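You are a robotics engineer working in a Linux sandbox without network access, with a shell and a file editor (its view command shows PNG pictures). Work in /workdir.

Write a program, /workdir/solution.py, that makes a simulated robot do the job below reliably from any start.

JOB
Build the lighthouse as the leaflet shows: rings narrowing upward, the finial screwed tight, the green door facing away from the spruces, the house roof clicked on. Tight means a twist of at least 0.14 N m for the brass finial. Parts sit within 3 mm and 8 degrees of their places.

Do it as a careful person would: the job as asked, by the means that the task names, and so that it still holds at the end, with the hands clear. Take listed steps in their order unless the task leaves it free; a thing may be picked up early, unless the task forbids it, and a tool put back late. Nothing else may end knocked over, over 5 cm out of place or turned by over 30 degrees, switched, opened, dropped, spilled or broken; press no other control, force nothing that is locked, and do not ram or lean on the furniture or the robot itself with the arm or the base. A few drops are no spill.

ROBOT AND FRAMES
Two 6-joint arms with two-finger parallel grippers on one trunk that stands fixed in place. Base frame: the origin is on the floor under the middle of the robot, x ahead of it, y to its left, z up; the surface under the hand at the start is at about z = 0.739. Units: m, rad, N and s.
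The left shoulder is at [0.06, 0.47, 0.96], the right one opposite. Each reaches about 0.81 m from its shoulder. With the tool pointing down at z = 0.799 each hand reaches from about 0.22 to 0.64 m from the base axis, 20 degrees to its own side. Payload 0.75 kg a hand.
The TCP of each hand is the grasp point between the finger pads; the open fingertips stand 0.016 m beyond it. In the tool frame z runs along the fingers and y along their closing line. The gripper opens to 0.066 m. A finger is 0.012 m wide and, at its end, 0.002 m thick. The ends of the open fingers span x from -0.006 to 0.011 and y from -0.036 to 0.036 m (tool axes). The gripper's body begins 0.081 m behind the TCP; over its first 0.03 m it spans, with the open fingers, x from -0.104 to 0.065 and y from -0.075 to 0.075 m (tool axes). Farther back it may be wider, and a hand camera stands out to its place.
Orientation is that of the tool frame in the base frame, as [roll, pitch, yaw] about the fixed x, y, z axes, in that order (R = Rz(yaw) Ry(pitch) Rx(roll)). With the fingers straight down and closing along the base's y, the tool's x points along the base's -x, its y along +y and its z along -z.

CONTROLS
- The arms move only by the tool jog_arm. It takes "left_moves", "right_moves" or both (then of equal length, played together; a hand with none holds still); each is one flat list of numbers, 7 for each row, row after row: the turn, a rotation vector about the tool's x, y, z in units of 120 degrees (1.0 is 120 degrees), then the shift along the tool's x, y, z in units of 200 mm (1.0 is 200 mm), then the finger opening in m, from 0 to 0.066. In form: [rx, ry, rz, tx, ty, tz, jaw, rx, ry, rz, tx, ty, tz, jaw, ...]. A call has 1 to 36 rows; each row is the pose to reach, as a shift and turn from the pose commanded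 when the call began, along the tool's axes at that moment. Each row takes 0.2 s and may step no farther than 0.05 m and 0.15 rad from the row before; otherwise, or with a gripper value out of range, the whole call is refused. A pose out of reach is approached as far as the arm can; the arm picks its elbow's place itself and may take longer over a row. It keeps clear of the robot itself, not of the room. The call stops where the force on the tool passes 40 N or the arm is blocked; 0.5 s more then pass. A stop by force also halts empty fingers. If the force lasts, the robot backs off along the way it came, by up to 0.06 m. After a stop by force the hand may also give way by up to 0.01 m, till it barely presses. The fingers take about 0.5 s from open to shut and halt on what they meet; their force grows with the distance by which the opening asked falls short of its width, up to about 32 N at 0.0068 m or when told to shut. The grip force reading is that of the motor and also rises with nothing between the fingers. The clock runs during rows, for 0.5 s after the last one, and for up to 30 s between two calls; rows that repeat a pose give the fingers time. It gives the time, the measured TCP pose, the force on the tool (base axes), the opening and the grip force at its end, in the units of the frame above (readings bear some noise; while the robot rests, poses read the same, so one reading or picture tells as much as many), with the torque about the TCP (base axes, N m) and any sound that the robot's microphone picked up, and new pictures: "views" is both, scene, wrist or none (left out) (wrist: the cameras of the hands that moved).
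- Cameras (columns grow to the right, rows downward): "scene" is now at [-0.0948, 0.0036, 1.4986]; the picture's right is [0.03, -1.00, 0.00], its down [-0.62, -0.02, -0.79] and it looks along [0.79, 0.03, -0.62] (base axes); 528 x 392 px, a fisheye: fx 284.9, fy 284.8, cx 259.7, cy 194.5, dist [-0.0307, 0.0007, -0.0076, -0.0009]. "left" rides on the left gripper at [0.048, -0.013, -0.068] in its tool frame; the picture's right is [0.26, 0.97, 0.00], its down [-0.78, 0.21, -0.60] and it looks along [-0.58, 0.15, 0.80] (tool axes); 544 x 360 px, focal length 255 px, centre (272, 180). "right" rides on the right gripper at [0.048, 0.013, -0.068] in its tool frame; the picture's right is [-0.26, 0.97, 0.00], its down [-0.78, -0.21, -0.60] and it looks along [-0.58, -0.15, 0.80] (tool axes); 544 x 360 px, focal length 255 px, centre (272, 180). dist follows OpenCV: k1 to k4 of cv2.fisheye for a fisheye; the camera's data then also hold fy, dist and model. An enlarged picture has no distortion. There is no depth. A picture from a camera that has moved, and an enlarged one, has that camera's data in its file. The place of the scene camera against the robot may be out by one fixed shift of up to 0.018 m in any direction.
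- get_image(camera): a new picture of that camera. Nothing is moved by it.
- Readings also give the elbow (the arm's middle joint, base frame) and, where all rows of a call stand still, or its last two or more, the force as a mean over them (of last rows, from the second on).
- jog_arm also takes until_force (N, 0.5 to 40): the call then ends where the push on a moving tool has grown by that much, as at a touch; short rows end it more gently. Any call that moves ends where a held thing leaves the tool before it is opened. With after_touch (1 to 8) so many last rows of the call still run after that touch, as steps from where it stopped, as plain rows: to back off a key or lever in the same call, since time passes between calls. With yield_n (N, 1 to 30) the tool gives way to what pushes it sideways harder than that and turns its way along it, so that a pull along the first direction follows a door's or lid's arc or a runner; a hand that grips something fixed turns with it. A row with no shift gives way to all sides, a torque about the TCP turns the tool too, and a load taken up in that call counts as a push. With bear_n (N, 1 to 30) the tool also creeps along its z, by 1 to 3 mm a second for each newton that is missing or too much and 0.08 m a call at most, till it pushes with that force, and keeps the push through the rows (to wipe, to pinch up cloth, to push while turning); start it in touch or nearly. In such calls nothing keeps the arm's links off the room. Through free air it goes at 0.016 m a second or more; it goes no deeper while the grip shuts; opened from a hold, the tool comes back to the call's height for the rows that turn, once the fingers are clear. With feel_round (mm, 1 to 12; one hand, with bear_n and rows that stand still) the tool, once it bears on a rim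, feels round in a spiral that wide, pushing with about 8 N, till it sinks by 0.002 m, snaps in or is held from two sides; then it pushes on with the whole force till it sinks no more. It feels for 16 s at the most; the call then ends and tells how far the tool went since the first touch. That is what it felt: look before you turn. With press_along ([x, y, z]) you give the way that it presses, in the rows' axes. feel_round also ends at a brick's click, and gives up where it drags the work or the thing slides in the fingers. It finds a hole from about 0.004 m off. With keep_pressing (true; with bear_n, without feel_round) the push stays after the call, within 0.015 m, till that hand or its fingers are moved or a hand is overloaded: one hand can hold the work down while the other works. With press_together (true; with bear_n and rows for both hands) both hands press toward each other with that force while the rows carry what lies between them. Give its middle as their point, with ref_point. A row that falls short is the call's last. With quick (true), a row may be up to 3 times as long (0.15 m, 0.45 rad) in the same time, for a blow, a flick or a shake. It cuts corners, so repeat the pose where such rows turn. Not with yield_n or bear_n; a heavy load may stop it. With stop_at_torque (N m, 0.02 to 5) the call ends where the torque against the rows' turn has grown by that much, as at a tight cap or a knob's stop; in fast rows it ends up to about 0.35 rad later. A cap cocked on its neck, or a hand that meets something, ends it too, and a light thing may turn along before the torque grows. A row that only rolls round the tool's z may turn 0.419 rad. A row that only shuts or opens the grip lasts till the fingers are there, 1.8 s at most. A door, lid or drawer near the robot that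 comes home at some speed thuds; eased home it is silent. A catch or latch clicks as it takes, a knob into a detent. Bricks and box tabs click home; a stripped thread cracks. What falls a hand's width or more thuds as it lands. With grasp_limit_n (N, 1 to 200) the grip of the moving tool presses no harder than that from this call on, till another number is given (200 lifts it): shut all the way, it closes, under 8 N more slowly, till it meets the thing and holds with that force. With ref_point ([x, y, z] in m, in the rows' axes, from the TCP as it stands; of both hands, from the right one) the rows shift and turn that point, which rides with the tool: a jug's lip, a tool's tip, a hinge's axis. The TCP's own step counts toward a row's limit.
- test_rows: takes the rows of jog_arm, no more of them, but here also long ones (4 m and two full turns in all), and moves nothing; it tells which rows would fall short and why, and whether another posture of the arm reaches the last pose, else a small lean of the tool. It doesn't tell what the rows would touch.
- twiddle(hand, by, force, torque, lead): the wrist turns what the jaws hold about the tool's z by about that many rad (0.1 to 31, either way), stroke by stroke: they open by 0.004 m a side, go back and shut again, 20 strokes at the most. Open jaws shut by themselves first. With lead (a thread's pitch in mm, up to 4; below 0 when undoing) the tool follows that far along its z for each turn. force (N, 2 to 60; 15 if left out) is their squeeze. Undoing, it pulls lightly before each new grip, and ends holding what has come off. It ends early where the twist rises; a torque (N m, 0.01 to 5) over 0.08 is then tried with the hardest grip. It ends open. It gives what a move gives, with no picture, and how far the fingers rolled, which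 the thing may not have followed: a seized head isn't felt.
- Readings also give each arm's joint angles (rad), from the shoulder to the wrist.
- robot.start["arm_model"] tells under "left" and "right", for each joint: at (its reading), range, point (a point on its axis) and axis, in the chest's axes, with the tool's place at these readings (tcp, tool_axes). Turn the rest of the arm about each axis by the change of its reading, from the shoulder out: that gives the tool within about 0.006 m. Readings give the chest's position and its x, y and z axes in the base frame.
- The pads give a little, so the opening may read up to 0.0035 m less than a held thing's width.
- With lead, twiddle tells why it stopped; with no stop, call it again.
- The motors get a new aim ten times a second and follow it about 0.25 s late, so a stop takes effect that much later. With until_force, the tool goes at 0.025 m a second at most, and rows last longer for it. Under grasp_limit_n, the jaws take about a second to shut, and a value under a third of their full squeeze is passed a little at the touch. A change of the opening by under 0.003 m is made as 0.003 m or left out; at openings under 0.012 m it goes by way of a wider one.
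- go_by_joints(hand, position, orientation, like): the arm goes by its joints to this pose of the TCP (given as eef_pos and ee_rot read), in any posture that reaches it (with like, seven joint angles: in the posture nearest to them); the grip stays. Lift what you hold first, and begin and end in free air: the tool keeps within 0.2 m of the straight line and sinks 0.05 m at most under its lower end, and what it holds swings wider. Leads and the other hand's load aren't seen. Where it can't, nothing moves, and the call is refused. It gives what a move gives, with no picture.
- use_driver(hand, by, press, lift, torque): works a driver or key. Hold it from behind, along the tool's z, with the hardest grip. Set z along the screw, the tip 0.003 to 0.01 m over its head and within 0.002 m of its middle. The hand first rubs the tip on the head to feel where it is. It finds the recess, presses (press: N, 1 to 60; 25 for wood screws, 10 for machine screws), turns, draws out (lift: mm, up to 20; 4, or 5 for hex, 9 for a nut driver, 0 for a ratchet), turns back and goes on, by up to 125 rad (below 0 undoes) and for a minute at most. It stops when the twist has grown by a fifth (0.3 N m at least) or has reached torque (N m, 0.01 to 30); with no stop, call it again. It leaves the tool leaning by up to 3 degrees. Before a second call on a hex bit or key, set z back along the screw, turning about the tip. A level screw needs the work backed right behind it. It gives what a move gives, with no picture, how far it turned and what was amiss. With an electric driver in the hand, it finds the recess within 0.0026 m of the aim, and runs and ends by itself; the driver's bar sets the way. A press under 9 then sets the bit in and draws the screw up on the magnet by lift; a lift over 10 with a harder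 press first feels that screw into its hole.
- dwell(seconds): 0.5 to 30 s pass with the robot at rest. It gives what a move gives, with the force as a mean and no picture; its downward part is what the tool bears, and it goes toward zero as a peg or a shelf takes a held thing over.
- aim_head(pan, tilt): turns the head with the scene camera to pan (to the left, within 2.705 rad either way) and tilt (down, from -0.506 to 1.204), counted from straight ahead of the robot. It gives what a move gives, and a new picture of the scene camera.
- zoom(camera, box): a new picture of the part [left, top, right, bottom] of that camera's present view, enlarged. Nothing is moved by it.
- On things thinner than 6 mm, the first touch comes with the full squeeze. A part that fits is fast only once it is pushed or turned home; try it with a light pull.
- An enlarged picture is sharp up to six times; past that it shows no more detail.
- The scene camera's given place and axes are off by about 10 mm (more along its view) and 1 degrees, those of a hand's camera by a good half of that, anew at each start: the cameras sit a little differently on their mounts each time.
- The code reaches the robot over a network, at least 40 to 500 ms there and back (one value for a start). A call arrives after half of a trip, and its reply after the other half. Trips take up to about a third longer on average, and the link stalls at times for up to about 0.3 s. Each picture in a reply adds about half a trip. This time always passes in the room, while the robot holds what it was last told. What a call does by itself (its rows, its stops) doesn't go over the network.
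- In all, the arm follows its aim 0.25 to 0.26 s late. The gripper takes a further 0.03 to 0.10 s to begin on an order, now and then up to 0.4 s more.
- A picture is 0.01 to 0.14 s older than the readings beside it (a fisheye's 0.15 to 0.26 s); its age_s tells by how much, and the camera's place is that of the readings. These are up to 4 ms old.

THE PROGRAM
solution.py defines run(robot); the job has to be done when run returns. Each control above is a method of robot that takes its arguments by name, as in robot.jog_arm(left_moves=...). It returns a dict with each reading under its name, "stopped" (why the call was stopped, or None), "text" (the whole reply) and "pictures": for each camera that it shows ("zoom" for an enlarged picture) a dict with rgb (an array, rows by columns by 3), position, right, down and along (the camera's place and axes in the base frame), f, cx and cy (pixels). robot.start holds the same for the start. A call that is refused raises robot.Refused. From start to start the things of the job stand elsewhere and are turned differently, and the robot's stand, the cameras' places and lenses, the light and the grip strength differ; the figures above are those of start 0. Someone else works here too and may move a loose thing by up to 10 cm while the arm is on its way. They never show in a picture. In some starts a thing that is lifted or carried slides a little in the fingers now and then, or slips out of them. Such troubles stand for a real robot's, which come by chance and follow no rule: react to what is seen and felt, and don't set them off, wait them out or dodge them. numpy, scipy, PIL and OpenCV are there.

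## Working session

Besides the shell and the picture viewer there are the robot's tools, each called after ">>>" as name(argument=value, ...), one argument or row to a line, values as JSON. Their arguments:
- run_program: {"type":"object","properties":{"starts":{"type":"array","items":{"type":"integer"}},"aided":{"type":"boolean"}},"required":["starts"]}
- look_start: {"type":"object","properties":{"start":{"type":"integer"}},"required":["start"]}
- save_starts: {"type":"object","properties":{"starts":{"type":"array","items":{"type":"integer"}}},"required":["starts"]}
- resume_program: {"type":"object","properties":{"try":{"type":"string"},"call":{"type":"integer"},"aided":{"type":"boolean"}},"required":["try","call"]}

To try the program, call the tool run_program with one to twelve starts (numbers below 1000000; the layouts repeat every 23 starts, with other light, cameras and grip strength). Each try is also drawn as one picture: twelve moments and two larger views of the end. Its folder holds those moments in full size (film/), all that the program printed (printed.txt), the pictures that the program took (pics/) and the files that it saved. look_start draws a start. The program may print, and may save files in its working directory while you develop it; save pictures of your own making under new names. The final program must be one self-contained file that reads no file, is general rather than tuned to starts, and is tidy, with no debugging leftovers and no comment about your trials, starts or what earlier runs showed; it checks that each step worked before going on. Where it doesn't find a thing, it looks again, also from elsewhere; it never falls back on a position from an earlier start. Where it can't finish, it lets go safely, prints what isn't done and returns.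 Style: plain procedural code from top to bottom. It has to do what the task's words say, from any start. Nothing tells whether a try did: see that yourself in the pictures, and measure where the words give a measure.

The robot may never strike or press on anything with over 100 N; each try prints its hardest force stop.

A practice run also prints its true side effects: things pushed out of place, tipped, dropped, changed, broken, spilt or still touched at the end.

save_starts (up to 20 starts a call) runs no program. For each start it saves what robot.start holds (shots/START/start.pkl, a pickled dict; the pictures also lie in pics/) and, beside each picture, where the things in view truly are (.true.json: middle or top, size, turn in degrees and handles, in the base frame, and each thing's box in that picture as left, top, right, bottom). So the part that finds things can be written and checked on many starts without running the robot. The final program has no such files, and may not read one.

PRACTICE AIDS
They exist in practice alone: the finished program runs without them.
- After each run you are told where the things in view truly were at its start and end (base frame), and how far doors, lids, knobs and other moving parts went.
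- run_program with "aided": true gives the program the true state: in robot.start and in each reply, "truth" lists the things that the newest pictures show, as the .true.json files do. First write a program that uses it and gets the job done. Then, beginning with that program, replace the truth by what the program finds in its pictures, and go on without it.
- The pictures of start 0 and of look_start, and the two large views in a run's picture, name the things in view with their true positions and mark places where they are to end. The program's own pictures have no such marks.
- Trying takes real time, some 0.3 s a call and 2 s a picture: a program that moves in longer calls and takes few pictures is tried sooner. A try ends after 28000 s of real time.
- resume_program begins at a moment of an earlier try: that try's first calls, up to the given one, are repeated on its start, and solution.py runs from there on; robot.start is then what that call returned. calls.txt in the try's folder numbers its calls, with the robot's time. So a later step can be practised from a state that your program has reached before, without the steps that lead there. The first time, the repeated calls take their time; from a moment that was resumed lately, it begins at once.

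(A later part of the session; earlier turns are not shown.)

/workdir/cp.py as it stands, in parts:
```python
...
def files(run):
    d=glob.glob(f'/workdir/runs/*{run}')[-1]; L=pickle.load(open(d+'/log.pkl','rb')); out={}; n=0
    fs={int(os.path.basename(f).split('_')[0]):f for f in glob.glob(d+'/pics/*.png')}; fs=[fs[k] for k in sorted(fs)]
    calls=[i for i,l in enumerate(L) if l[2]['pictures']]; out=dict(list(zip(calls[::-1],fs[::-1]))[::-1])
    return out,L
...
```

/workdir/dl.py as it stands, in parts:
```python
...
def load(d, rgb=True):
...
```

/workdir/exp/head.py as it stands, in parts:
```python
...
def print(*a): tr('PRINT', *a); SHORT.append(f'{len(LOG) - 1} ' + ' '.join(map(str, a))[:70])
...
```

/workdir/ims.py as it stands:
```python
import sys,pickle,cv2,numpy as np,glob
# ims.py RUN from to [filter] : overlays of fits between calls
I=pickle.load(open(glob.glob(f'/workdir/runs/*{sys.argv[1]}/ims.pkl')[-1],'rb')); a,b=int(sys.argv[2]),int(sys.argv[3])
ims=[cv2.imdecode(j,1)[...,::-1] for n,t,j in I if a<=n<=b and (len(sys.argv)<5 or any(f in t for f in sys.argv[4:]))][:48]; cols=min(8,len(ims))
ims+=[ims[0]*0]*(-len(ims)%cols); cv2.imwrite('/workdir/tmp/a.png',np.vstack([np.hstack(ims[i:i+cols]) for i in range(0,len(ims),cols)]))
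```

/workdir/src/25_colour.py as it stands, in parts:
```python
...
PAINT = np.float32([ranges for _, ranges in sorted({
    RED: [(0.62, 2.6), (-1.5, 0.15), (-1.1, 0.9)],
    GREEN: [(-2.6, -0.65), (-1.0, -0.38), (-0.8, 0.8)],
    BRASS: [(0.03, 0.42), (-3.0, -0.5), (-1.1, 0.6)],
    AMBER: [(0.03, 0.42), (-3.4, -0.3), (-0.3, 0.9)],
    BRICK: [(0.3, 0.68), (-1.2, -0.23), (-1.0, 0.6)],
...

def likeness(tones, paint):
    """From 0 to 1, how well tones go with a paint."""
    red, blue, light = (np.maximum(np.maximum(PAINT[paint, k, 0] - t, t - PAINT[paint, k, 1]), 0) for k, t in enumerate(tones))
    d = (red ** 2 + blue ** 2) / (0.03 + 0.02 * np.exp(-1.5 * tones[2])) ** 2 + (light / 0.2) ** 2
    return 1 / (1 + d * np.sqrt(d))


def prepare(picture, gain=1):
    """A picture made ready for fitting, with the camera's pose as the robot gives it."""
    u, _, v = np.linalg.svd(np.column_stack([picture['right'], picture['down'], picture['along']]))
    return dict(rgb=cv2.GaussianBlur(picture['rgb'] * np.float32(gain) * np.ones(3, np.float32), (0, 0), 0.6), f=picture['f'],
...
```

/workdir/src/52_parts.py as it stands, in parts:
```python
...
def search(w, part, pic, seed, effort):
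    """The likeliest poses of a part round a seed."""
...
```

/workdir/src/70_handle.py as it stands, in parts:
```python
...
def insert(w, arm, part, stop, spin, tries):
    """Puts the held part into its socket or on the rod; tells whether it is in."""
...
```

View /workdir/tmp/a.png

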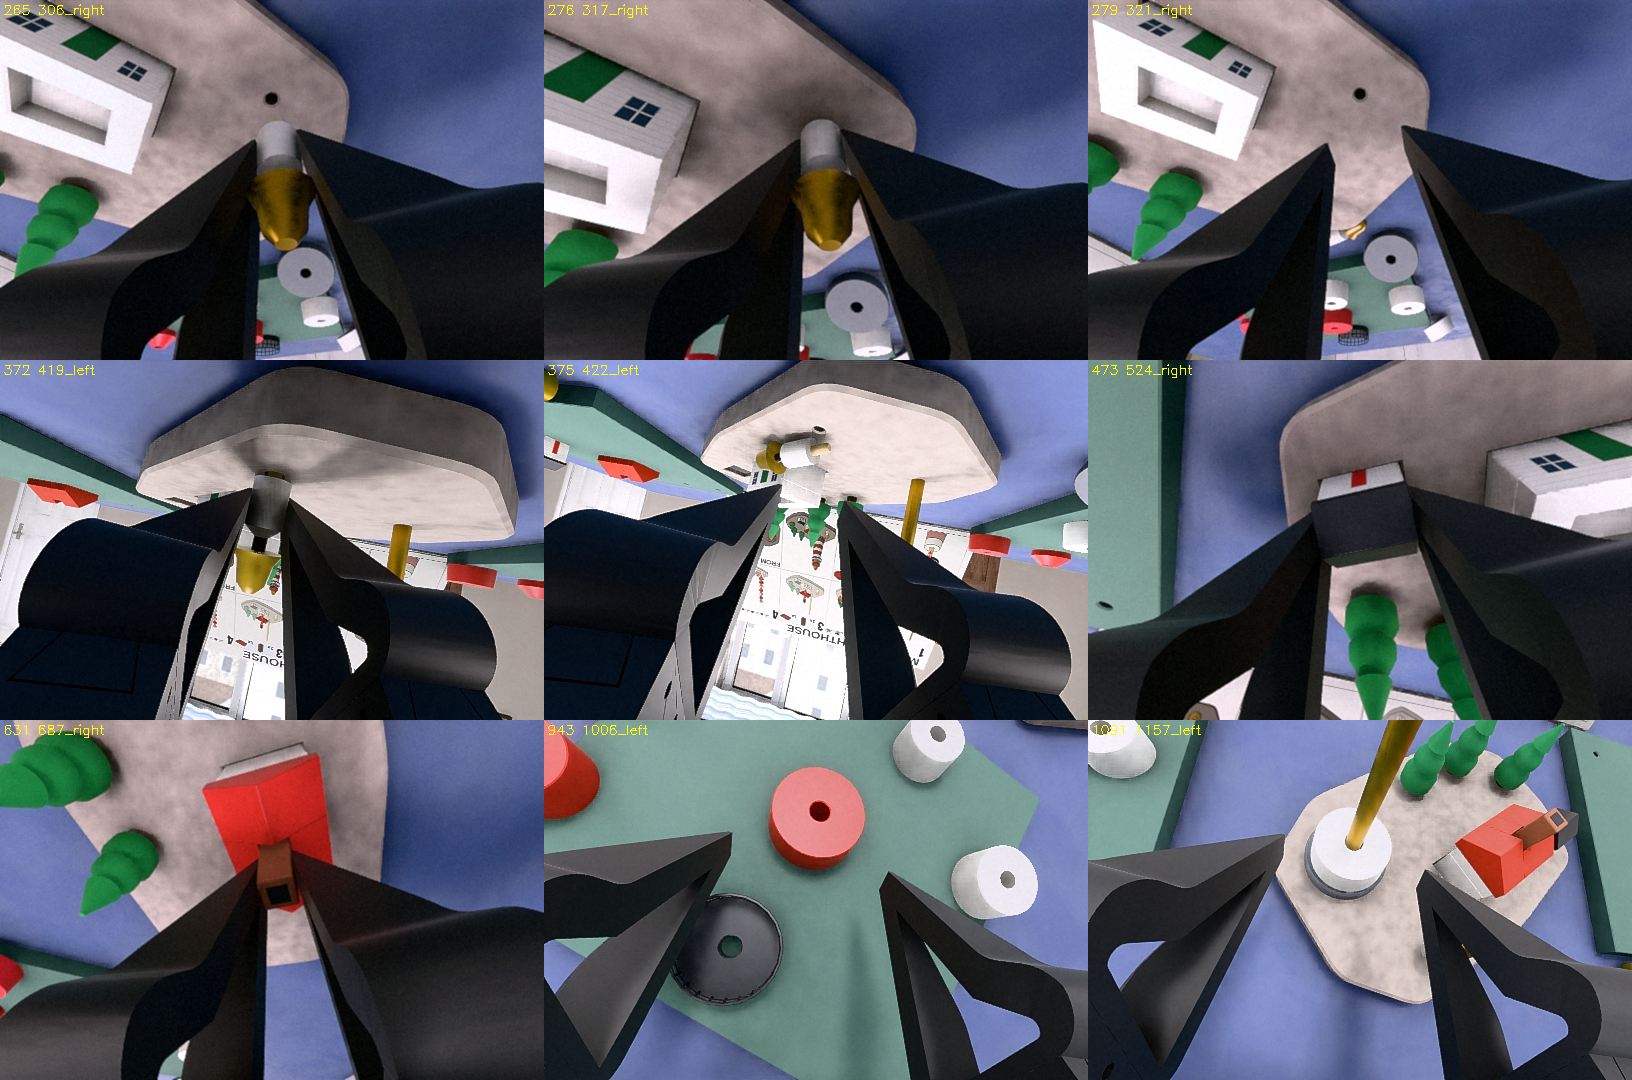

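```bash
cd /workdir && python3 - <<'E'
import pickle,numpy as np,collections
L=pickle.load(open('runs/014_start7/log.pkl','rb'))[:446]
c=collections.defaultdict(list); pt=0; A=[]
for n,kw,r,dt in L[132:]:
    c[n].append(dt); t=r.get('time_s',pt)
    if n=='jog_arm' and pt: A.append((len([v for k,v in kw.items() if 'moves' in k][0])/7,t-pt,dt))
    pt=t
for n in c: print(n,len(c[n]),round(sum(c[n])),round(np.mean(c[n]),2))
A=np.array(A); print(np.polyfit(A[:,0],A[:,2],1),np.polyfit(A[:,1],A[:,2],1),A.sum(0))
E
awk '$1>=615 && $1<=662' runs/014_start0/trace.txt | cut -c1-150;  awk '$1>=451 && $1<=475' runs/014_start0/trace.txt | cut -c1-150; python3 ims.py 014_start0 445 690
```

```text
zoom 30 23 0.76
jog_arm 227 551 2.43
get_image 48 33 0.68
go_by_joints 9 6 0.67
[0.19736543 1.02837363] [0.61507715 0.92243547] [1541.          533.4         536.55256987]
615 grip 0.0 () gap 10.2 off [-1.   0.2  0.1] F [0.9 0.2 1.4]
616   on 15.0 [ -95.8 -280.2  -31.4] lag 0.3 F [-1.  -0.6 -3.2]
619 inhand [-0.2 -0.4  2.7] [-0.7  1.4 -0.8] 0.81
619 seat [-0.1 -0.1 -0.4] [ 0.2 -0.  -0.2] [(268, 0.81), (157, 0.69)]
621 inhand [ 0.1 -0.   0.1] [-0.1  0.4  0.2] 0.79
621 seat [-0.3 -0.1 -0.2] [-0.   0.1 -0.3] [(151, 0.88), (146, 0.75)]
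621 enter q [0.77, 0.84, 0.92, 0.02, 1.37, -1.4] give 1.11
624   appr [0.1 0.5 4.9] aim [0. 0.] rot [ 0.   0.2 -0.1] F [0.3 0.6 1.1]
625   on -2.8 [-0.6 -0.3 -2.3] lag -2.0 F [0.9 1.3 1.6]
626   on -2.8 [-0.9 -0.4 -5.3] lag -2.3 F [1.6 1.2 1.5]
627   on -5.5 [ -0.4  -0.6 -11.3] lag -2.8 F [1.  2.2 1.4]
628   on -5.5 [ -0.8  -0.6 -15. ] lag -1.0 F [0.5 0.9 2. ]
629   on -5.5 [  0.1  -0.3 -16.2] lag 3.3 F [ 1.1  0.9 11.4]
630   on 9.1 [ -0.2   0.1 -11.4] lag -1.0 F [-1.1 -1.2 -2.1]
631 inhand [-1.2 -0.6  1.3] [ 1.2 -0.7  0.9] 0.68
631 sits False [-0.3  1.4  4.7] [ 1.2 -0.6 -1.1]
632   on 30.9 [-0.9 -0.3 15.7] lag -4.8 F [ 0.1  0.2 -0.8]
633 inhand [ 1.2  0.6 -1.4] [-1.2  0.8 -0.5] 0.79
633 seat [-0.  -0.5 -0.4] [ 0.1  0.1 -0.3] [(152, 0.87), (145, 0.73)]
635 inhand [-0.2 -0.   0.3] [-0.1 -0.  -0.7] 0.79
635 seat [ 0.2 -0.6 -0.1] [-0.1  0.2 -0.3] [(158, 0.89), (144, 0.73)]
635 enter q [0.77, 0.84, 0.93, 0.03, 1.35, -1.4] give 1.12
638   appr [-0.2 -0.5  2.6] aim [0. 0.] rot [-0.2  0.2  0.3] F [0.4 0.8 1.4]
639   on -2.8 [-0.1 -0.2 -0. ] lag 0.2 F [0.5 0.3 1.5]
640   on -2.8 [-0.2 -0.1 -2.2] lag 0.8 F [1.4 2.  6.2]
641   on 0.0 [-0.7 -1.2 -4.8] lag -1.8 F [-0.6 -0.7  1.7]
642   on -5.5 [-0.7 -0.  -6.4] lag 2.1 F [0.2 0.1 2.8]
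643   on -5.5 [ -0.3   0.2 -12.3] lag 1.7 F [1.3 1.7 1.6]
644   on -5.5 [ -0.9   0.4 -16.3] lag 3.2 F [-1.5  0.4  4.1]
645   on -5.5 [  0.1   0.9 -16.8] lag 8.2 F [-0.2  0.4 15.7]
646   on 13.6 [ -0.    1.3 -10.3] lag 1.2 F [-1.2  0.  -1.9]
647 inhand [ 0.2 -0.2  0. ] [-0.   1.2  1.8] 0.68
647 sits False [0.3 1.2 7.1] [-1.  -0.5 -1.9]
648   on 28.3 [-0.7  0.6 15.7] lag -1.2 F [-0.2  0.  -3.3]
649 inhand [-0.1  0.2 -0.2] [-0.3 -1.2 -0.8] 0.77
649 seat [ 0.  -0.9 -1.6] [-0.1  0.4 -0.4] [(155, 0.87), (142, 0.74)]
651 inhand [ 0. -0.  0.] [ 0.   0.2 -0.4] 0.78
651 seat [ 0.8  0.1 -0.1] [-0.   0.2 -0.4] [(154, 0.87), (145, 0.73)]
651 enter q [0.77, 0.83, 0.94, 0.03, 1.35, -1.41] give 1.11
654   appr [-0.7 -1.8  1.7] aim [-0.4 -0.3] rot [-0.2  0.4 -0.1] F [-3.3 -2.7  0.9]
655   on -2.8 [ 0.6 -0.2  1.2] lag 1.4 F [0.5 1.4 1.8]
656   on -2.8 [-0.1  0.2 -1.9] lag 1.1 F [-0.6 -0.5  1.2]
657   on -2.8 [ 0.5  0.7 -4.7] lag 1.1 F [2.3 0.6 1.7]
658   on -5.6 [ 0.8  1.  -8.9] lag 2.5 F [1.  0.4 1. ]
659   on -5.6 [  0.2   0.6 -15.4] lag 1.5 F [-0.2 -0.1  1.2]
660   on -5.5 [  0.6   0.9 -16.4] lag 6.1 F [-1.9 -1.5 11.1]
661   on 9.1 [  0.6   1.1 -10.9] lag 2.5 F [-0.5 -0.5 -2.3]
662 inhand [-1.  -0.5  1.2] [ 1.  -0.3  1.5] 0.68
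662 sits False [0.7 2.3 5.4] [ 1.  -0.8 -1.5]
451 grip 0.0 () gap 27.1 off [0.2 0.  0.3] F [ 0.2 -0.2  1.2]
452   on 15.0 [  76.  -357.4    3.7] lag -0.7 F [-1.2 -0.2 -2.9]
455 inhand [-0.7 -0.2  0.5] [0.  0.3 0.1] 0.79
455 seat [ 0.2  0.  -0.7] [-0.2  0.1 -0. ] [(183, 0.84)]
457 inhand [0.1 0.  0.2] [-0.3  1.  -0.1] 0.74
457 seat [-0.2  0.4 -0.5] [-0.4 -0.1  0.4] [(139, 0.54)]
457 enter q [0.65, 0.85, 1.1, -0.0, 1.19, 0.04] give 1.04
460   appr [-0.9  0.6  2. ] aim [0. 0.] rot [-0.1  0.   0.1] F [-5.6 -3.5  0.2]
461   on -2.6 [0.5 2.3 1.6] lag 1.7 F [-1.9 -0.6  0.8]
462   on -2.6 [ 0.2  1.6 -2.4] lag 0.3 F [-0.1 -1.9  2.4]
463   on 0.0 [ 0.9  0.5 -2.4] lag 0.3 F [-0.4 -1.   0.2]
464   on -2.6 [ 1.4  0.9 -2.5] lag 2.8 F [ 0.5 -0.6  9.1]
467   appr [0.8 0.8 2. ] aim [0.6 0.5] rot [ 0.  -0.1  0.1] F [-4.6 -5.3 -0.1]
468   on -2.6 [0.3 0.3 0.2] lag 0.3 F [-2.9 -3.1  0. ]
469   on -2.6 [ 0.8  0.7 -1.4] lag 1.3 F [0.  0.1 0.8]
470   on -2.6 [-0.3 -0.3 -5.8] lag -0.5 F [-3.9 -3.2  2.3]
471   on -5.1 [-0.3 -0.3 -5.8] lag 4.6 F [-3.1 -1.9  7.5]
472   on 5.8 [-0.3 -0.3 -5.7] lag -1.0 F [ 0.7  0.4 -3. ]
473 inhand [-0.1  0.1  4.9] [ 0.7  9.2 -0.1] 0.76
473 sits False [-0.2 -0.2 -5.9] [-6.1  7.4 -0.2]
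474   on 28.9 [ 1.1  1.3 23.1] lag -1.1 F [-0.5 -0.6 -2.4]
475 inhand [ 0.1 -0.1 -5. ] [-0.6 -9.3  0.1] 0.75
475 seat [ 0.4 -0.4 -1.3] [-0.  -0.1  0.4] [(143, 0.53)]
```

View /workdir/tmp/a.png

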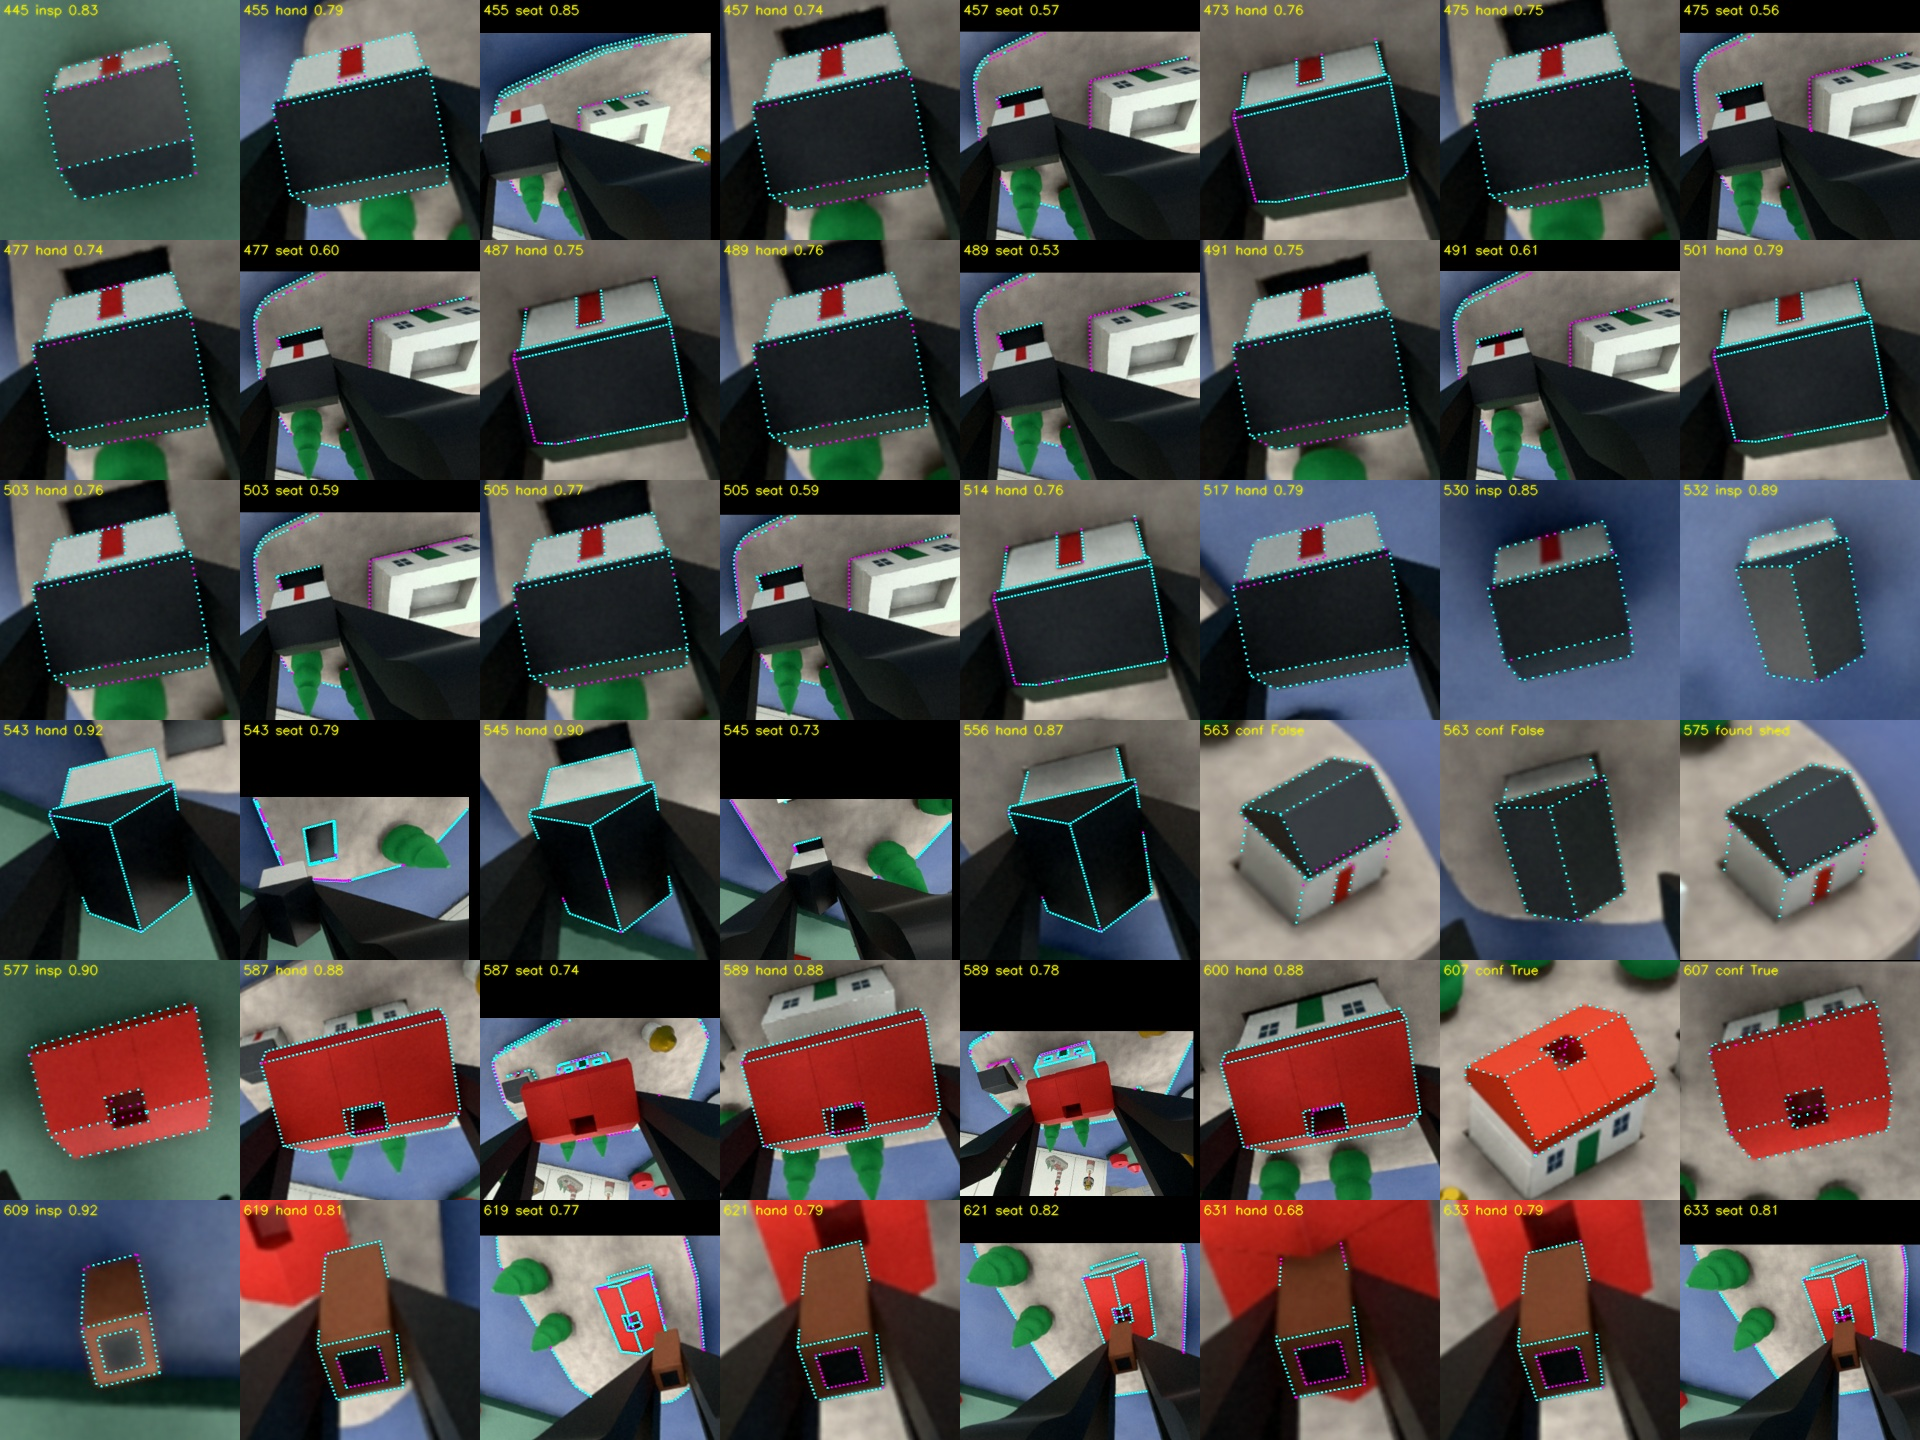

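```bash
cd /workdir && cat src/50_survey.py src/55_calibrate.py
```

```text
# ---------------------------------------------------------------- the view from the head


def mosaic(tiles, f=1600, size=(2500, 900)):
    """One picture, evenly exposed, out of enlarged pictures that share an axis."""
    rgb, cover = np.zeros(size[::-1] + (3,), np.float32), np.zeros(size[::-1], bool)
    cx, cy = size[0] / 2, size[1] / 2
    for tile in tiles:
        k = f / tile['f']
        A = np.array([[k, 0, cx - 0.5 - k * (tile['cx'] - 0.5)], [0, k, cy - 0.5 - k * (tile['cy'] - 0.5)]])
        part = cv2.warpAffine(tile['rgb'], A, size, flags=cv2.INTER_CUBIC, borderMode=cv2.BORDER_REPLICATE)
        new = cv2.warpAffine(np.full(tile['rgb'].shape[:2], 255, np.uint8), A, size) == 255
        both = new & cover
        gain = np.median((rgb[both] + 1) / (part[both] + 1.0)) if both.any() else 1.0
        rgb[new & ~cover] = part[new & ~cover] * gain
        cover |= new
    return {**tiles[0], 'rgb': rgb, 'f': f, 'cx': cx, 'cy': cy}


def project(pic, points):
    return pixels(pic, apply(inv(pic['camera']), points))


def on_level(pic, uv, z):
    """Where the rays through pixels meet the level z."""
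    rays = np.insert((uv - pic['centre']) / pic['f'], 2, 1, -1) @ pic['camera'][:3, :3].T
    return pic['camera'][:3, 3] + rays * (z - pic['camera'][2, 3]) / rays[..., 2:]


def on_ray(T, camera, z):
    """T moved along its line of sight to the level z."""
    ray = (T - camera)[:3, 3]
    return shifted(T, ray * (z - T[2, 3]) / ray[2])


def top_view(pic, z, cell=3 * MM):
    """The picture laid out on the level z, with x down its rows, and the point of each pixel."""
    points = np.stack(np.meshgrid(np.arange(0.2, 0.85, cell), np.arange(-0.65, 0.65, cell), z, indexing='ij'), -1)[:, :, 0]
    return sample(cv2.blur(pic['rgb'], (3, 3)), project(pic, points)), points


def paint_map(pic, mesh, T, canvas=None):
    """The paint that a mesh at T shows at each pixel; 255 where it shows none."""
    canvas = np.full(pic['rgb'].shape[:2], 255, np.uint8) if canvas is None else canvas
    V = apply(T, mesh['V'])
    front = np.flatnonzero(((mesh['N'] @ T[:3, :3].T) * V[mesh['F'][:, 0]]).sum(1) < 0)
    corners = np.int32(np.clip(pixels(pic, V), -1e4, 1e4) * 16)[mesh['F']]
    for face in front:
        cv2.fillConvexPoly(canvas, corners[face], int(mesh['paint'][face]), cv2.LINE_8, 4)
    return canvas


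def stone_gain(pic, T):
    """The gains that give the ledge, seen at T, its usual colour."""
    return STONE_COLOUR / np.median(pic['rgb'][paint_map(pic, LEDGE, T) == STONE], axis=0)


def find_flat(shown, points, mesh, weights):
    """Rough pose of a flat thing in a top view, from the weight that each of its paints has in shown."""
    above = dict(rgb=np.zeros((129, 129, 3)), f=100 / (3 * MM), centre=np.array([64, 64]))
    shown = np.pad(np.float32(shown), 64)
    best = (-np.inf,)
    for yaw in np.arange(0, 360, 3) * DEG:
        T = scaled(pose(about(2, yaw)), USUAL_SIZE)
        paints = paint_map(above, mesh, pose(np.array([Y, X, -Z]), 100 * Z) @ T)
        around = cv2.dilate(np.uint8(paints != 255), np.ones((7, 7)))
        pattern = np.select([paints == paint for paint in weights], list(weights.values()), -1.0 * around)
        _, score, _, (column, row) = cv2.minMaxLoc(cv2.matchTemplate(shown, np.float32(pattern), cv2.TM_CCORR))
        if score > best[0]:
            best = score, shifted(T, points[row, column])
    return best[1]


def find_ledge(pic, table):
    view, points = top_view(pic, table + DECK * MM)
    pale = np.log(view.min(2) + 8)
    pale = np.clip((pale - np.median(pale)) / 0.25 - 1, -1, 1)
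    return find_flat(pale, points - Z * DECK * MM, LEDGE, {STONE: 1, SHADE: -4})


def find_mats(pic, ledge):
    """Rough poses of the green mats to the left and to the right of the ledge."""
    view, points = top_view(pic, ledge[2, 3] + MAT_THICKNESS * MM)
    green = 2 * likeness(tone(view), MAT) - 1
    return [scaled(find_flat(green * (side * (points[..., 1] - ledge[1, 3]) > 0), points - Z * MAT_THICKNESS * MM, PAD, {MAT: 1}),
                   ledge[2, 2] / USUAL_SIZE) for side in (1, -1)]


def find_leaflet(pic, ledge):
    """The ends of the line on which the leaflet stands: the near edge of the large white patch behind the ledge."""
    red, blue, light = tone(pic['rgb'])
    white = (light > 0.1) & (np.abs(red) < 0.09) & (np.abs(blue + 0.03) < 0.09)
    white &= cv2.erode(paint_map(pic, LEDGE, inv(pic['camera']) @ ledge), np.ones((15, 15))) == 255
    _, labels, stats, _ = cv2.connectedComponentsWithStats(cv2.morphologyEx(np.uint8(white), cv2.MORPH_CLOSE, np.ones((3, 61))))
    card = labels == 1 + stats[1:, cv2.CC_STAT_AREA].argmax()
    columns = np.flatnonzero(card.any(0))
    foot = on_level(pic, np.stack([columns, len(card) - card[::-1, columns].argmax(0)], 1), ledge[2, 3])
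    slope, offset = siegelslopes(foot[::4, 0], foot[::4, 1])
    y = foot[np.abs(foot[:, 0] - offset - slope * foot[:, 1]) < 0.08, 1]
    return np.array([[offset + slope * end, end, ledge[2, 3]] for end in (y.min(), y.max())])


def find_tabletop(pic, leaflet):
    """The pixels of a top view that lie over the table and not behind the leaflet."""
    a, b = leaflet
    view, points = top_view(pic, a[2] + 0.025)
    red, blue, light = tone(view)
    alike = np.uint8(np.hypot(red - np.median(red), blue - np.median(blue)) + (light < -1.5) < 0.15)
    top = cv2.fillConvexPoly(0 * alike, cv2.convexHull(cv2.findNonZero(cv2.erode(alike, np.ones((7, 7))))), 1) > 0
    return top & ((np.cross(points - a, b - a)[..., 2] < 0.02 * norm(b - a)) | (points[..., 1] < a[1]) | (points[..., 1] > b[1]))


def zoom(w, u, v, half=43):
    """An enlarged picture of the scene camera round the direction (u, v, 1), which its fisheye bends."""
    lens = w.lens
    off_axis = max(np.hypot(u, v), 1e-9)
    angle = np.arctan(off_axis)
    bent = angle * np.polyval([*lens['dist'][::-1], 1], angle ** 2) / off_axis * lens['f']
    half = half / (1 + u * u) * lens['f'] / 285
    centre = np.clip([lens['cx'] + bent * u, lens['cy'] + bent * v], half, np.array(lens['rgb'].shape[1::-1]) - half)
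    return w.robot.zoom(camera='scene', box=[int(edge) for edge in (*centre - half, *centre + half)])['pictures']['zoom']


def survey(w):
    """A detailed picture of the whole table."""
    far, near = (0, -0.25, 0.25, -0.5, 0.5), (-0.125, 0.125, -0.375, 0.375, -0.625, 0.625)
    return mosaic([zoom(w, u, -0.125) for u in far] + [zoom(w, u, 0.1) for u in near])


def scene_picture(w, point=None, half=25):
    """What the head sees round a point, or of the whole table."""
    picture = survey(w) if point is None else zoom(w, *pixels(dict(f=1, centre=0), apply(inv(w.head), point)), half)
    return dict(prepare(picture, w.gain), camera=w.head)


def fit_flat(pic, mesh, T, growth=1e-5, others=()):
    """The support that a thing on the table finds near T, and its pose there."""
    sight = dict(pic=pic, mesh=mesh, others=others, place=lambda x: inv(pic['camera']) @ scaled(level_nudge(T, x), 1 + x[3]))
    x = fit([sight], [0.01, 0.01, 0.05, growth], (16, 10, 6, 4))[0]
    return SimpleNamespace(score=sight['support'], T=pic['camera'] @ sight['place'](x))


def best_of(fits):
    return max(fits, key=lambda found: found.score)


def watch_ledge(w):
    """Brings the place of the ledge, and of the parts on it, up to date; tells how far it has moved."""
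    C = inv(w.head)
    riders = [part for part in w.parts if part.T is not None and outside(LEDGE_RIM, apply(inv(w.ledge) @ part.T, [part.middle])) < 0]
    found = fit_flat(scene_picture(w, w.ledge[:3, 3], 55), LEDGE, w.ledge, others=[(part.mesh, C @ part.T) for part in riders])
    if found.score < 0.55:
        pic = scene_picture(w)
        guesses = w.ledge, find_ledge(pic, w.table), on_ray(w.head @ slide(pic, LEDGE, C @ w.ledge, 0.11, cells=36)[1], w.head, w.table)
        found = best_of(fit_flat(pic, LEDGE, scaled(T, w.ledge[2, 2] / T[2, 2])) for T in guesses)
    change = found.T @ inv(w.ledge)
    moved = norm(apply(found.T - w.ledge, LEDGE['V']), axis=1).max()
    for part in riders:
        part.T, part.seen = change @ part.T, []
    w.ledge = found.T
    w.furniture = furniture(w)
    return moved


def find_furniture(w, picture):
    """Finds ledge, mats and leaflet as well as the scene camera alone can; returns its picture in true colours."""
    pic = prepare(picture)
    w.head = pic['camera'] = pic['given']
    rough = find_ledge(pic, w.table)
    w.gain = stone_gain(pic, inv(w.head) @ rough)
    pic = dict(prepare(picture, w.gain), camera=w.head)
    w.ledge = fit_flat(pic, LEDGE, rough, 0.04).T
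    w.mats = [best_of(fit_flat(pic, PAD, T @ pose(about(2, yaw)), 0.004) for yaw in (0, np.pi / 2)).T for T in find_mats(pic, w.ledge)]
    w.leaflet = find_leaflet(pic, w.ledge)
    w.tabletop = find_tabletop(pic, w.leaflet)
    w.furniture = furniture(w)
    return pic


# ---------------------------------------------------------------- calibration


def finger_screen(arm, gap):
    return fingers_mesh(gap), inv(arm.mount)


def find_mount(arm, pics):
    """Corrects the place of a hand's camera by where it sees the open fingers."""
    mesh, T = finger_screen(arm, WIDE)
    given = arm.mount
    shift = np.median([(inv(slide(dict(pic), mesh, T, 16 * MM, 32 * MM)[1]) - given)[:3, 3] for pic in pics[::4]], axis=0)
    sights = [dict(pic=pic, mesh=mesh, count=60, place=lambda x: inv(nudged(given, x))) for pic in pics]
    arm.mount = nudged(given, fit(sights, [6 * MM] * 3 + [0.006] * 3, (12, 8, 5, 3), [*shift, 0, 0, 0])[0])


def calibrate(w, rounds):
    """Makes the cameras, the arms' flaws and the places of ledge and mats agree with all pictures.

    rounds holds, for each hand, where the ledge stood and the pictures taken by head and hand meanwhile.
    """
    spreads = dict(height=[0.012], size=[0.03], things=[0.02, 0.02, 0.05] * 4, scene=[0.015] * 6,
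                   **{hand: [2 * MM] * 3 + [0.006] * 3 + list(FLAWS) for hand in HANDS})
    sigma = np.concatenate(list(spreads.values()))
    at = dict(zip(spreads, np.split(np.arange(len(sigma)), np.cumsum([len(v) for v in spreads.values()]))))
    things = [*w.mats, *(ledge for ledge, _ in rounds)]

    def thing(k, x):
        return scaled(shifted(level_nudge(things[k], x[at['things']][3 * k:]), Z * x[0]), 1 + x[1])

    def mount(hand, x):
        return nudged(w.arms[hand].mount, x[at[hand]])

    def camera(pic, x):
        if 'hand' not in pic:
            return nudged(w.head, x[at['scene']])
        return true_pose(pic['hand'], pic['angles'], x[at[pic['hand']]][6:]) @ mount(pic['hand'], x)

    sights = []
    for ledge, (_, pics) in enumerate(rounds, 2):
        for pic in pics:
            own, screens = at[pic.get('hand', 'scene')], []
            if 'hand' in pic:
                screens = [finger_screen(w.arms[pic['hand']], pic['gap'])]
                sights.append(dict(pic=pic, mesh=screens[0][0], free=own[:6], count=60,
                                   place=lambda x, pic=pic: inv(mount(pic['hand'], x))))
            for k, mesh in ((0, PAD), (1, PAD), (ledge, LEDGE)):
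                sights.append(dict(pic=pic, mesh=mesh, others=screens, free=[0, 1, *at['things'][3 * k:3 * k + 3], *own],
                                   count=250 if mesh is LEDGE else 100,
                                   place=lambda x, pic=pic, k=k: inv(camera(pic, x)) @ thing(k, x)))
    x = fit(sights, sigma, (44, 28, 16, 10, 6, 4, 3))[0]
    w.mats, w.ledge, w.head = [thing(0, x), thing(1, x)], thing(3, x), nudged(w.head, x[at['scene']])
    w.size, w.table = w.ledge[2, 2], w.ledge[2, 3]
    for hand, arm in w.arms.items():
        arm.flaws, arm.mount = x[at[hand]][6:], mount(hand, x)
    return [s['support'] for s in sights if s['mesh'] is LEDGE]


def view_poses(w, room, arm, point, distance, margin):
    """Joint angles, with margin to spare all round, from which a hand's camera sees point past the fingers."""
    bearing = np.arctan2(*(point - SHOULDER[arm.hand])[1::-1])
    heading, lean, roll = np.array(list(itertools.product((-40, 0, 40), (0, 25, 50), (0, -45, 45, -90, 90, -150, 150)))).T * DEG
    T = tool(point, bearing + heading, lean, roll)
    T = shifted(T, -T[:, :3, :3] @ apply(arm.mount, distance * unit(Z - 0.25 * Y)))
    q = joints_for(arm.hand, T)
    q = q[(leeway(q) > 0.1) & (T[:, 2, 3] > w.table + 0.11 + margin)]
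    return q[clearance(w, room, arm.hand, q, WIDE, enough=margin) >= margin]


def hand_picture(w, arm):
    picture = w.robot.get_image(camera=arm.hand)['pictures'][arm.hand]
    return dict(prepare(picture, arm.gain), hand=arm.hand, angles=arm.angles, gap=arm.gap, camera=arm.tcp @ arm.mount,
                screens=[finger_screen(arm, arm.gap)])


def look_round(w, arm):
    """Pictures of the ledge and of the arm's own mat, from postures that differ as much as they can, well away from the rod."""
    berth = lathe([(0, 0), (100, 0), (100, ROD_TOP), (0, ROD_TOP)], BRASS, ROD)
    room = cKDTree(np.concatenate([w.furniture, apply(w.ledge, shell(berth['V'], 5 * MM))]))
    shots = []
    for T, count in ((w.ledge, 8), (w.mats[HANDS.index(arm.hand)], 4)):
        options = np.concatenate([view_poses(w, room, arm, T[:3, 3], distance, 0.045) for distance in (0.24, 0.31, 0.38)])
        chosen = [options[0]]
        while len(chosen) < count:
            chosen.append(options[norm((options[:, None] - chosen) * [3, 2, 2, 1, 1, 0.5], axis=2).min(1).argmax()])
        for q in sorted(chosen, key=lambda q: q[5], reverse=bool(shots)):
            travel(w, arm, q, room)
            shots.append(hand_picture(w, arm))
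    park(w, arm)
    return shots


def get_bearings(w):
    """Surveys the table and calibrates both arms against it."""
    for arm in w.arms.values():
        park(w, arm)
    w.robot.aim_head(pan=0.0, tilt=0.9)
    note(w, w.robot.dwell(seconds=1.0))
    scene, rounds = find_furniture(w, survey(w)), []
    for arm in w.arms.values():
        shots = look_round(w, arm)
        while watch_ledge(w) > 3 * MM:
            scene = find_furniture(w, survey(w))
            shots = look_round(w, arm)
        find_mount(arm, shots)
        gain = np.median([stone_gain(pic, inv(pic['camera']) @ w.ledge) for pic in shots[:8]], axis=0)
        arm.gain = gain / gain[1]
        rounds.append((w.ledge, [scene, *(dict(pic, rgb=pic['rgb'] * np.float32(arm.gain)) for pic in shots)]))
    w.supports = calibrate(w, rounds)
    scene = scene_picture(w)
    w.leaflet = find_leaflet(scene, w.ledge)
    w.tabletop = find_tabletop(scene, w.leaflet)
    w.furniture = furniture(w)
    w.parts = new_kit(w.size)
    find_parts(w, scene)
```

```bash
cd /workdir
cat > tmp/c1.py <<'E'
import sys; sys.path.insert(0,'/workdir')
from cp import *
np.set_printoptions(precision=2,suppress=True,linewidth=200)
for run,c in (('014_start0',941),('014_start7',446)):
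    F,L=files(run); w=pickle.load(open(f'/workdir/runs/{run}/w{c}.pkl','rb')); print({h:a.gain for h,a in w['arms'].items()},w['gain'])
    for i in F:
        if 'zoom' in F[i] or not c-50<i<c+5: continue
        hand='left' if 'left' in F[i] else 'right'; im=cv2.imread(F[i])[...,::-1].astype(np.float32); g=im*w['arms'][hand].gain; l=np.log(g+8); r,b=l[...,0]-l[...,1],l[...,2]-l[...,1]
        m=cv2.erode(np.uint8((r>0.35)&(b>-0.25)&(im[...,0]>100)),np.ones((5,5)))>0
        if m.sum()>100: k=np.argsort(r[m])[m.sum()//10]; print(i,hand,m.sum(),np.percentile(r[m],[2,10,50,90]),np.percentile(b[m],[2,50,98]),im[m][k])
E
python3 tmp/c1.py; python3 - <<'E'
import json,glob,numpy as np
for s in range(12):
    t=json.load(open(glob.glob(f'/workdir/shots/{s}/**/*scene*.true.json',recursive=True)[0]))
    t=t if isinstance(t,list) else t.get('things',t)
    if s==0: print([x['name'] for x in t], t[0])
E
cat tmp/p2.py; head -c 1500 runs/014_start7/printed.txt
```

```text
{'left': array([0.98, 1.  , 0.95]), 'right': array([0.93, 1.  , 0.92])} [0.91 1.05 1.09]
892 right 5685 [0.76 0.87 1.36 1.49] [-0.22 -0.15  0.05] [181.  66.  63.]
895 right 6084 [0.73 0.97 1.3  1.56] [-0.21 -0.1   0.26] [244.  81.  97.]
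901 left 1635 [0.66 0.67 0.69 0.71] [-0.1  -0.08 -0.06] [254. 123. 119.]
943 left 6456 [0.43 0.43 0.47 0.56] [-0.06 -0.04 -0.02] [233. 145. 147.]
{'left': array([0.95, 1.  , 1.01]), 'right': array([0.98, 1.  , 1.07])} [0.95 0.91 0.89]
405 right 4253 [0.78 0.85 1.13 1.18] [-0.23 -0.17 -0.1 ] [187.  74.  60.]
408 right 4057 [0.57 0.82 1.14 1.38] [-0.24 -0.17 -0.07] [224.  92.  77.]
417 left 895 [0.88 0.9  0.97 1.04] [-0.23 -0.18 -0.12] [228.  83.  69.]
427 left 531 [0.78 0.8  0.89 0.92] [-0.17 -0.13 -0.1 ] [233.  95.  83.]
448 left 7560 [0.73 0.76 0.8  0.86] [-0.21 -0.11 -0.08] [215.  91.  79.]
['granite ledge', 'tower plinth', 'large red ring', 'large white ring', 'medium red ring', 'medium white ring', 'small red ring', 'small white ring', 'railed gallery', 'amber lens', 'lantern window', 'lantern dome', 'keeper house', 'brick chimney', 'oil shed', 'toy spruce'] {'name': 'granite ledge', 'centre': [0.473, -0.054, 0.846], 'size': [0.244, 0.168, 0.214], 'yaw': -55.0, 'tilt': 0, 'foot_top_z': [0.739, 0.953], 'box': [242, 220, 318, 291]}
exec(open('tmp/d1.py').read().split("if __name__")[0])
st=int(sys.argv[1]); w,pic=world(st); Ts=pickle.load(open(f'tmp/det{st}.pkl','rb'))
for p,T in zip(w.parts,Ts): p.T=T
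if w.parts[15].T[2,2]<0: w.parts[15].T=grounded(w,w.parts[15],lookalikes(w.parts[15],w.parts[15].T)[1],pic['camera'][:3,3])[0]
out=[]; t0=time.time()
w.parts[:6]=hardest_first(w,w.parts[:6]); out.append(''.join(p.name[:2] for p in w.parts[:6]))
for p in w.parts:
    t=time.time(); c,ch=plan(w,p); d=''
    for choice,a,b in ch:
        h,k,A=leg_of(p,a,choice); B=leg_of(p,b,choice)[2]; d+=f' g{k//528}{h[0]}{np.arccos(-A[2,2])/DEG:.0f}>{np.arccos(-B[2,2])/DEG:.0f}'+'H'*(b.seat is not None and b.seat is not p)
    up=(b.T-goal_of(w,p))[2,3] if ch else 0
    if c>4 or len(ch)>1 or up>.011: out.append(f'{p.name}(t{np.arccos(min(1,p.T[2,2]))/DEG:.0f}) c{c:.1f}{d}'+(f' up{up*1e3:.0f}' if up else '')+f' {time.time()-t:.0f}s')
    p.T=goal_of(w,p); p.done=True
print(st,f'{time.time()-t0:.0f}s rod',[round(norm((goal_of(w,p)[:3,3]-SHOULDER[h])[:2]),2).item() for h in HANDS],' | '.join(out))
1581 calls 2281s; to its place; 1340 window: no grasp leads to its place; 1352 window: no grasp leads to its place; 1364 window: no grasp leads to its place; 1376 window: no grasp leads to its place; 1388 NOT DONE window; 1388 dome: no grasp leads to its place; 1400 dome: no grasp leads to its place; 1412 dome: no grasp leads to its place; 1424 dome: no grasp leads to its place; 1436 dome: no grasp leads to its place; 1448 dome: no grasp leads to its place; 1460 dome: no grasp leads to its place; 1472 dome: no grasp leads to its place; 1484 NOT DONE dome; 1484 finial: no grasp leads to its place; 1496 finial: no grasp leads to its place; 1508 finial: no grasp leads to its place; 1520 finial: no grasp leads to its place; 1532 finial: no grasp leads to its place; 1544 finial: no grasp leads to its place; 1556 finial: no grasp leads to its place; 1568 finial: no grasp leads to its place; 1580 NOT DONE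 finial
```

```bash
cd /workdir && cp -r src tmp/src_014 && python3 - <<'E'
import re
def sub(f,a,b,n=1):
    s=open(f).read(); assert s.count(a)>=1,(f,a); assert n==0 or s.count(a)==n,(f,a,s.count(a)); open(f,'w').write(s.replace(a,b))
open('ed.py','w').write('''def sub(f,a,b,n=1):
    import glob; f=(glob.glob(f'/workdir/src/{f}*') or [f])[0]
    s=open(f).read(); assert s.count(a)>=1,(f,a); assert n==0 or s.count(a)==n,(f,a,s.count(a)); open(f,'w').write(s.replace(a,b))
def redef(name,new):
    """replace top-level function name by new text"""
    import glob,re
    for f in glob.glob('/workdir/src/*.py'):
        s=open(f).read(); m=re.search(r'^def %s\\(.*?(?=^\\S|\\Z)'%name,s,re.S|re.M)
        if m: open(f,'w').write(s[:m.start()]+(new.strip('\\n')+'\\n\\n\\n' if new.strip() else '')+s[m.end():]); return
    raise KeyError(name)
''')
from ed import *
redef('likeness','''
def likeness(tones, paint):
    """From 0 to 1, how well tones go with a paint; where they are very bright, a sheen may make it paler."""
    pale = np.clip(1.4 - 1.6 * tones[2], 0.5, 1)
    low, high = PAINT[paint, :, 0], PAINT[paint, :, 1]
    red, blue, light = (t - np.clip(t, np.minimum(low[..., k], low[..., k] * pale), np.maximum(high[..., k], high[..., k] * pale))
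                        for k, t in enumerate(tones))
    d = (red ** 2 + blue ** 2) / (0.03 + 0.02 * np.exp(-1.5 * tones[2])) ** 2 + (light / 0.2) ** 2
    return 1 / (1 + d * np.sqrt(d))
''')
E
cat tmp/d1.py par.sh; ./par.sh tmp/d1.py {0..11} 2>&1 | cut -c1-220
```

```text
exec(open('dev.py').read())
cv2.setNumThreads(1)
NAMES={'tower plinth':'plinth','railed gallery':'gallery','amber lens':'lens','lantern window':'window','lantern dome':'dome','keeper house':'house','brick chimney':'chimney','oil shed':'shed','toy spruce':'spruce'}
def world(st):
    M=pickle.load(open(f'tmp/mos{st}.pkl','rb'))
    w=SimpleNamespace(table=M['W'][2,3],parts=[]); m=dict(M['m']); c=M['cam']; m.update(right=c[:3,0],down=c[:3,1],along=c[:3,2],position=c[:3,3])
    pic=find_furniture(w,m); w.size=w.ledge[2,2]; w.parts=new_kit(w.size); w.truth=M['truth']
    return w,pic
def report(w,st):
    out=[]
    for p in w.parts:
        if p.T is None: out.append(f'{p.name} MISSING'); continue
        P=apply(p.T,p.shell); c=apply(p.T,(p.shell.min(0)+p.shell.max(0))/2); tilt=np.arccos(np.clip(p.T[2,2],-1,1))/DEG
        ts=[t for t in w.truth if NAMES.get(t['name'],t['name'])==p.name]; e=''
        bad=p.found.support<.72
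        if ts:
            t=min(ts,key=lambda t:norm(c-t['centre'])); d=(c-t['centre'])/MM
            if p.name!='spruce' or norm(d)<30: e=f"{np.round(d)} true tilt {t['tilt']}"; bad|=norm(d)>5 or abs(tilt-t['tilt'])>4
        if bad: out.append(f'{p.name} e{p.effort} s{p.found.support:.2f} tilt {tilt:.0f} {e}')
    print(st,' | '.join(out))
if __name__=='__main__':
    for st in map(int,sys.argv[1:]):
        w,pic=world(st); t=time.time(); find_parts(w,pic); print(round(time.time()-t),'s',end=' '); report(w,st)
        ims=[draw(p.found.sights,170,text=f'{p.name[:12]} {p.found.support:.2f}') if p.T is not None else np.zeros((170,170,3),np.uint8) for p in w.parts]
        sheet(ims,10,f'tmp/det{st}.png')
        pickle.dump([p.T for p in w.parts],open(f'tmp/det{st}.pkl','wb'))
#!/bin/bash
# par.sh script args... : run script on each arg, two at a time
export OMP_NUM_THREADS=1 OPENBLAS_NUM_THREADS=1
s=$1; shift; printf '%s\n' "$@" | xargs -P2 -n1 python3 $s
9 s 0 
17 s 1 
18 s 2 
12 s 4 
37 s 3 
12 s 5 large white ring e0 s0.97 tilt 0 [ 5.  2. -1.] true tilt 0
14 s 6 
15 s 7 
12 s 8 
12 s 10 
26 s 9 house e2 s0.71 tilt 90 [0. 1. 1.] true tilt 90
12 s 11 
```

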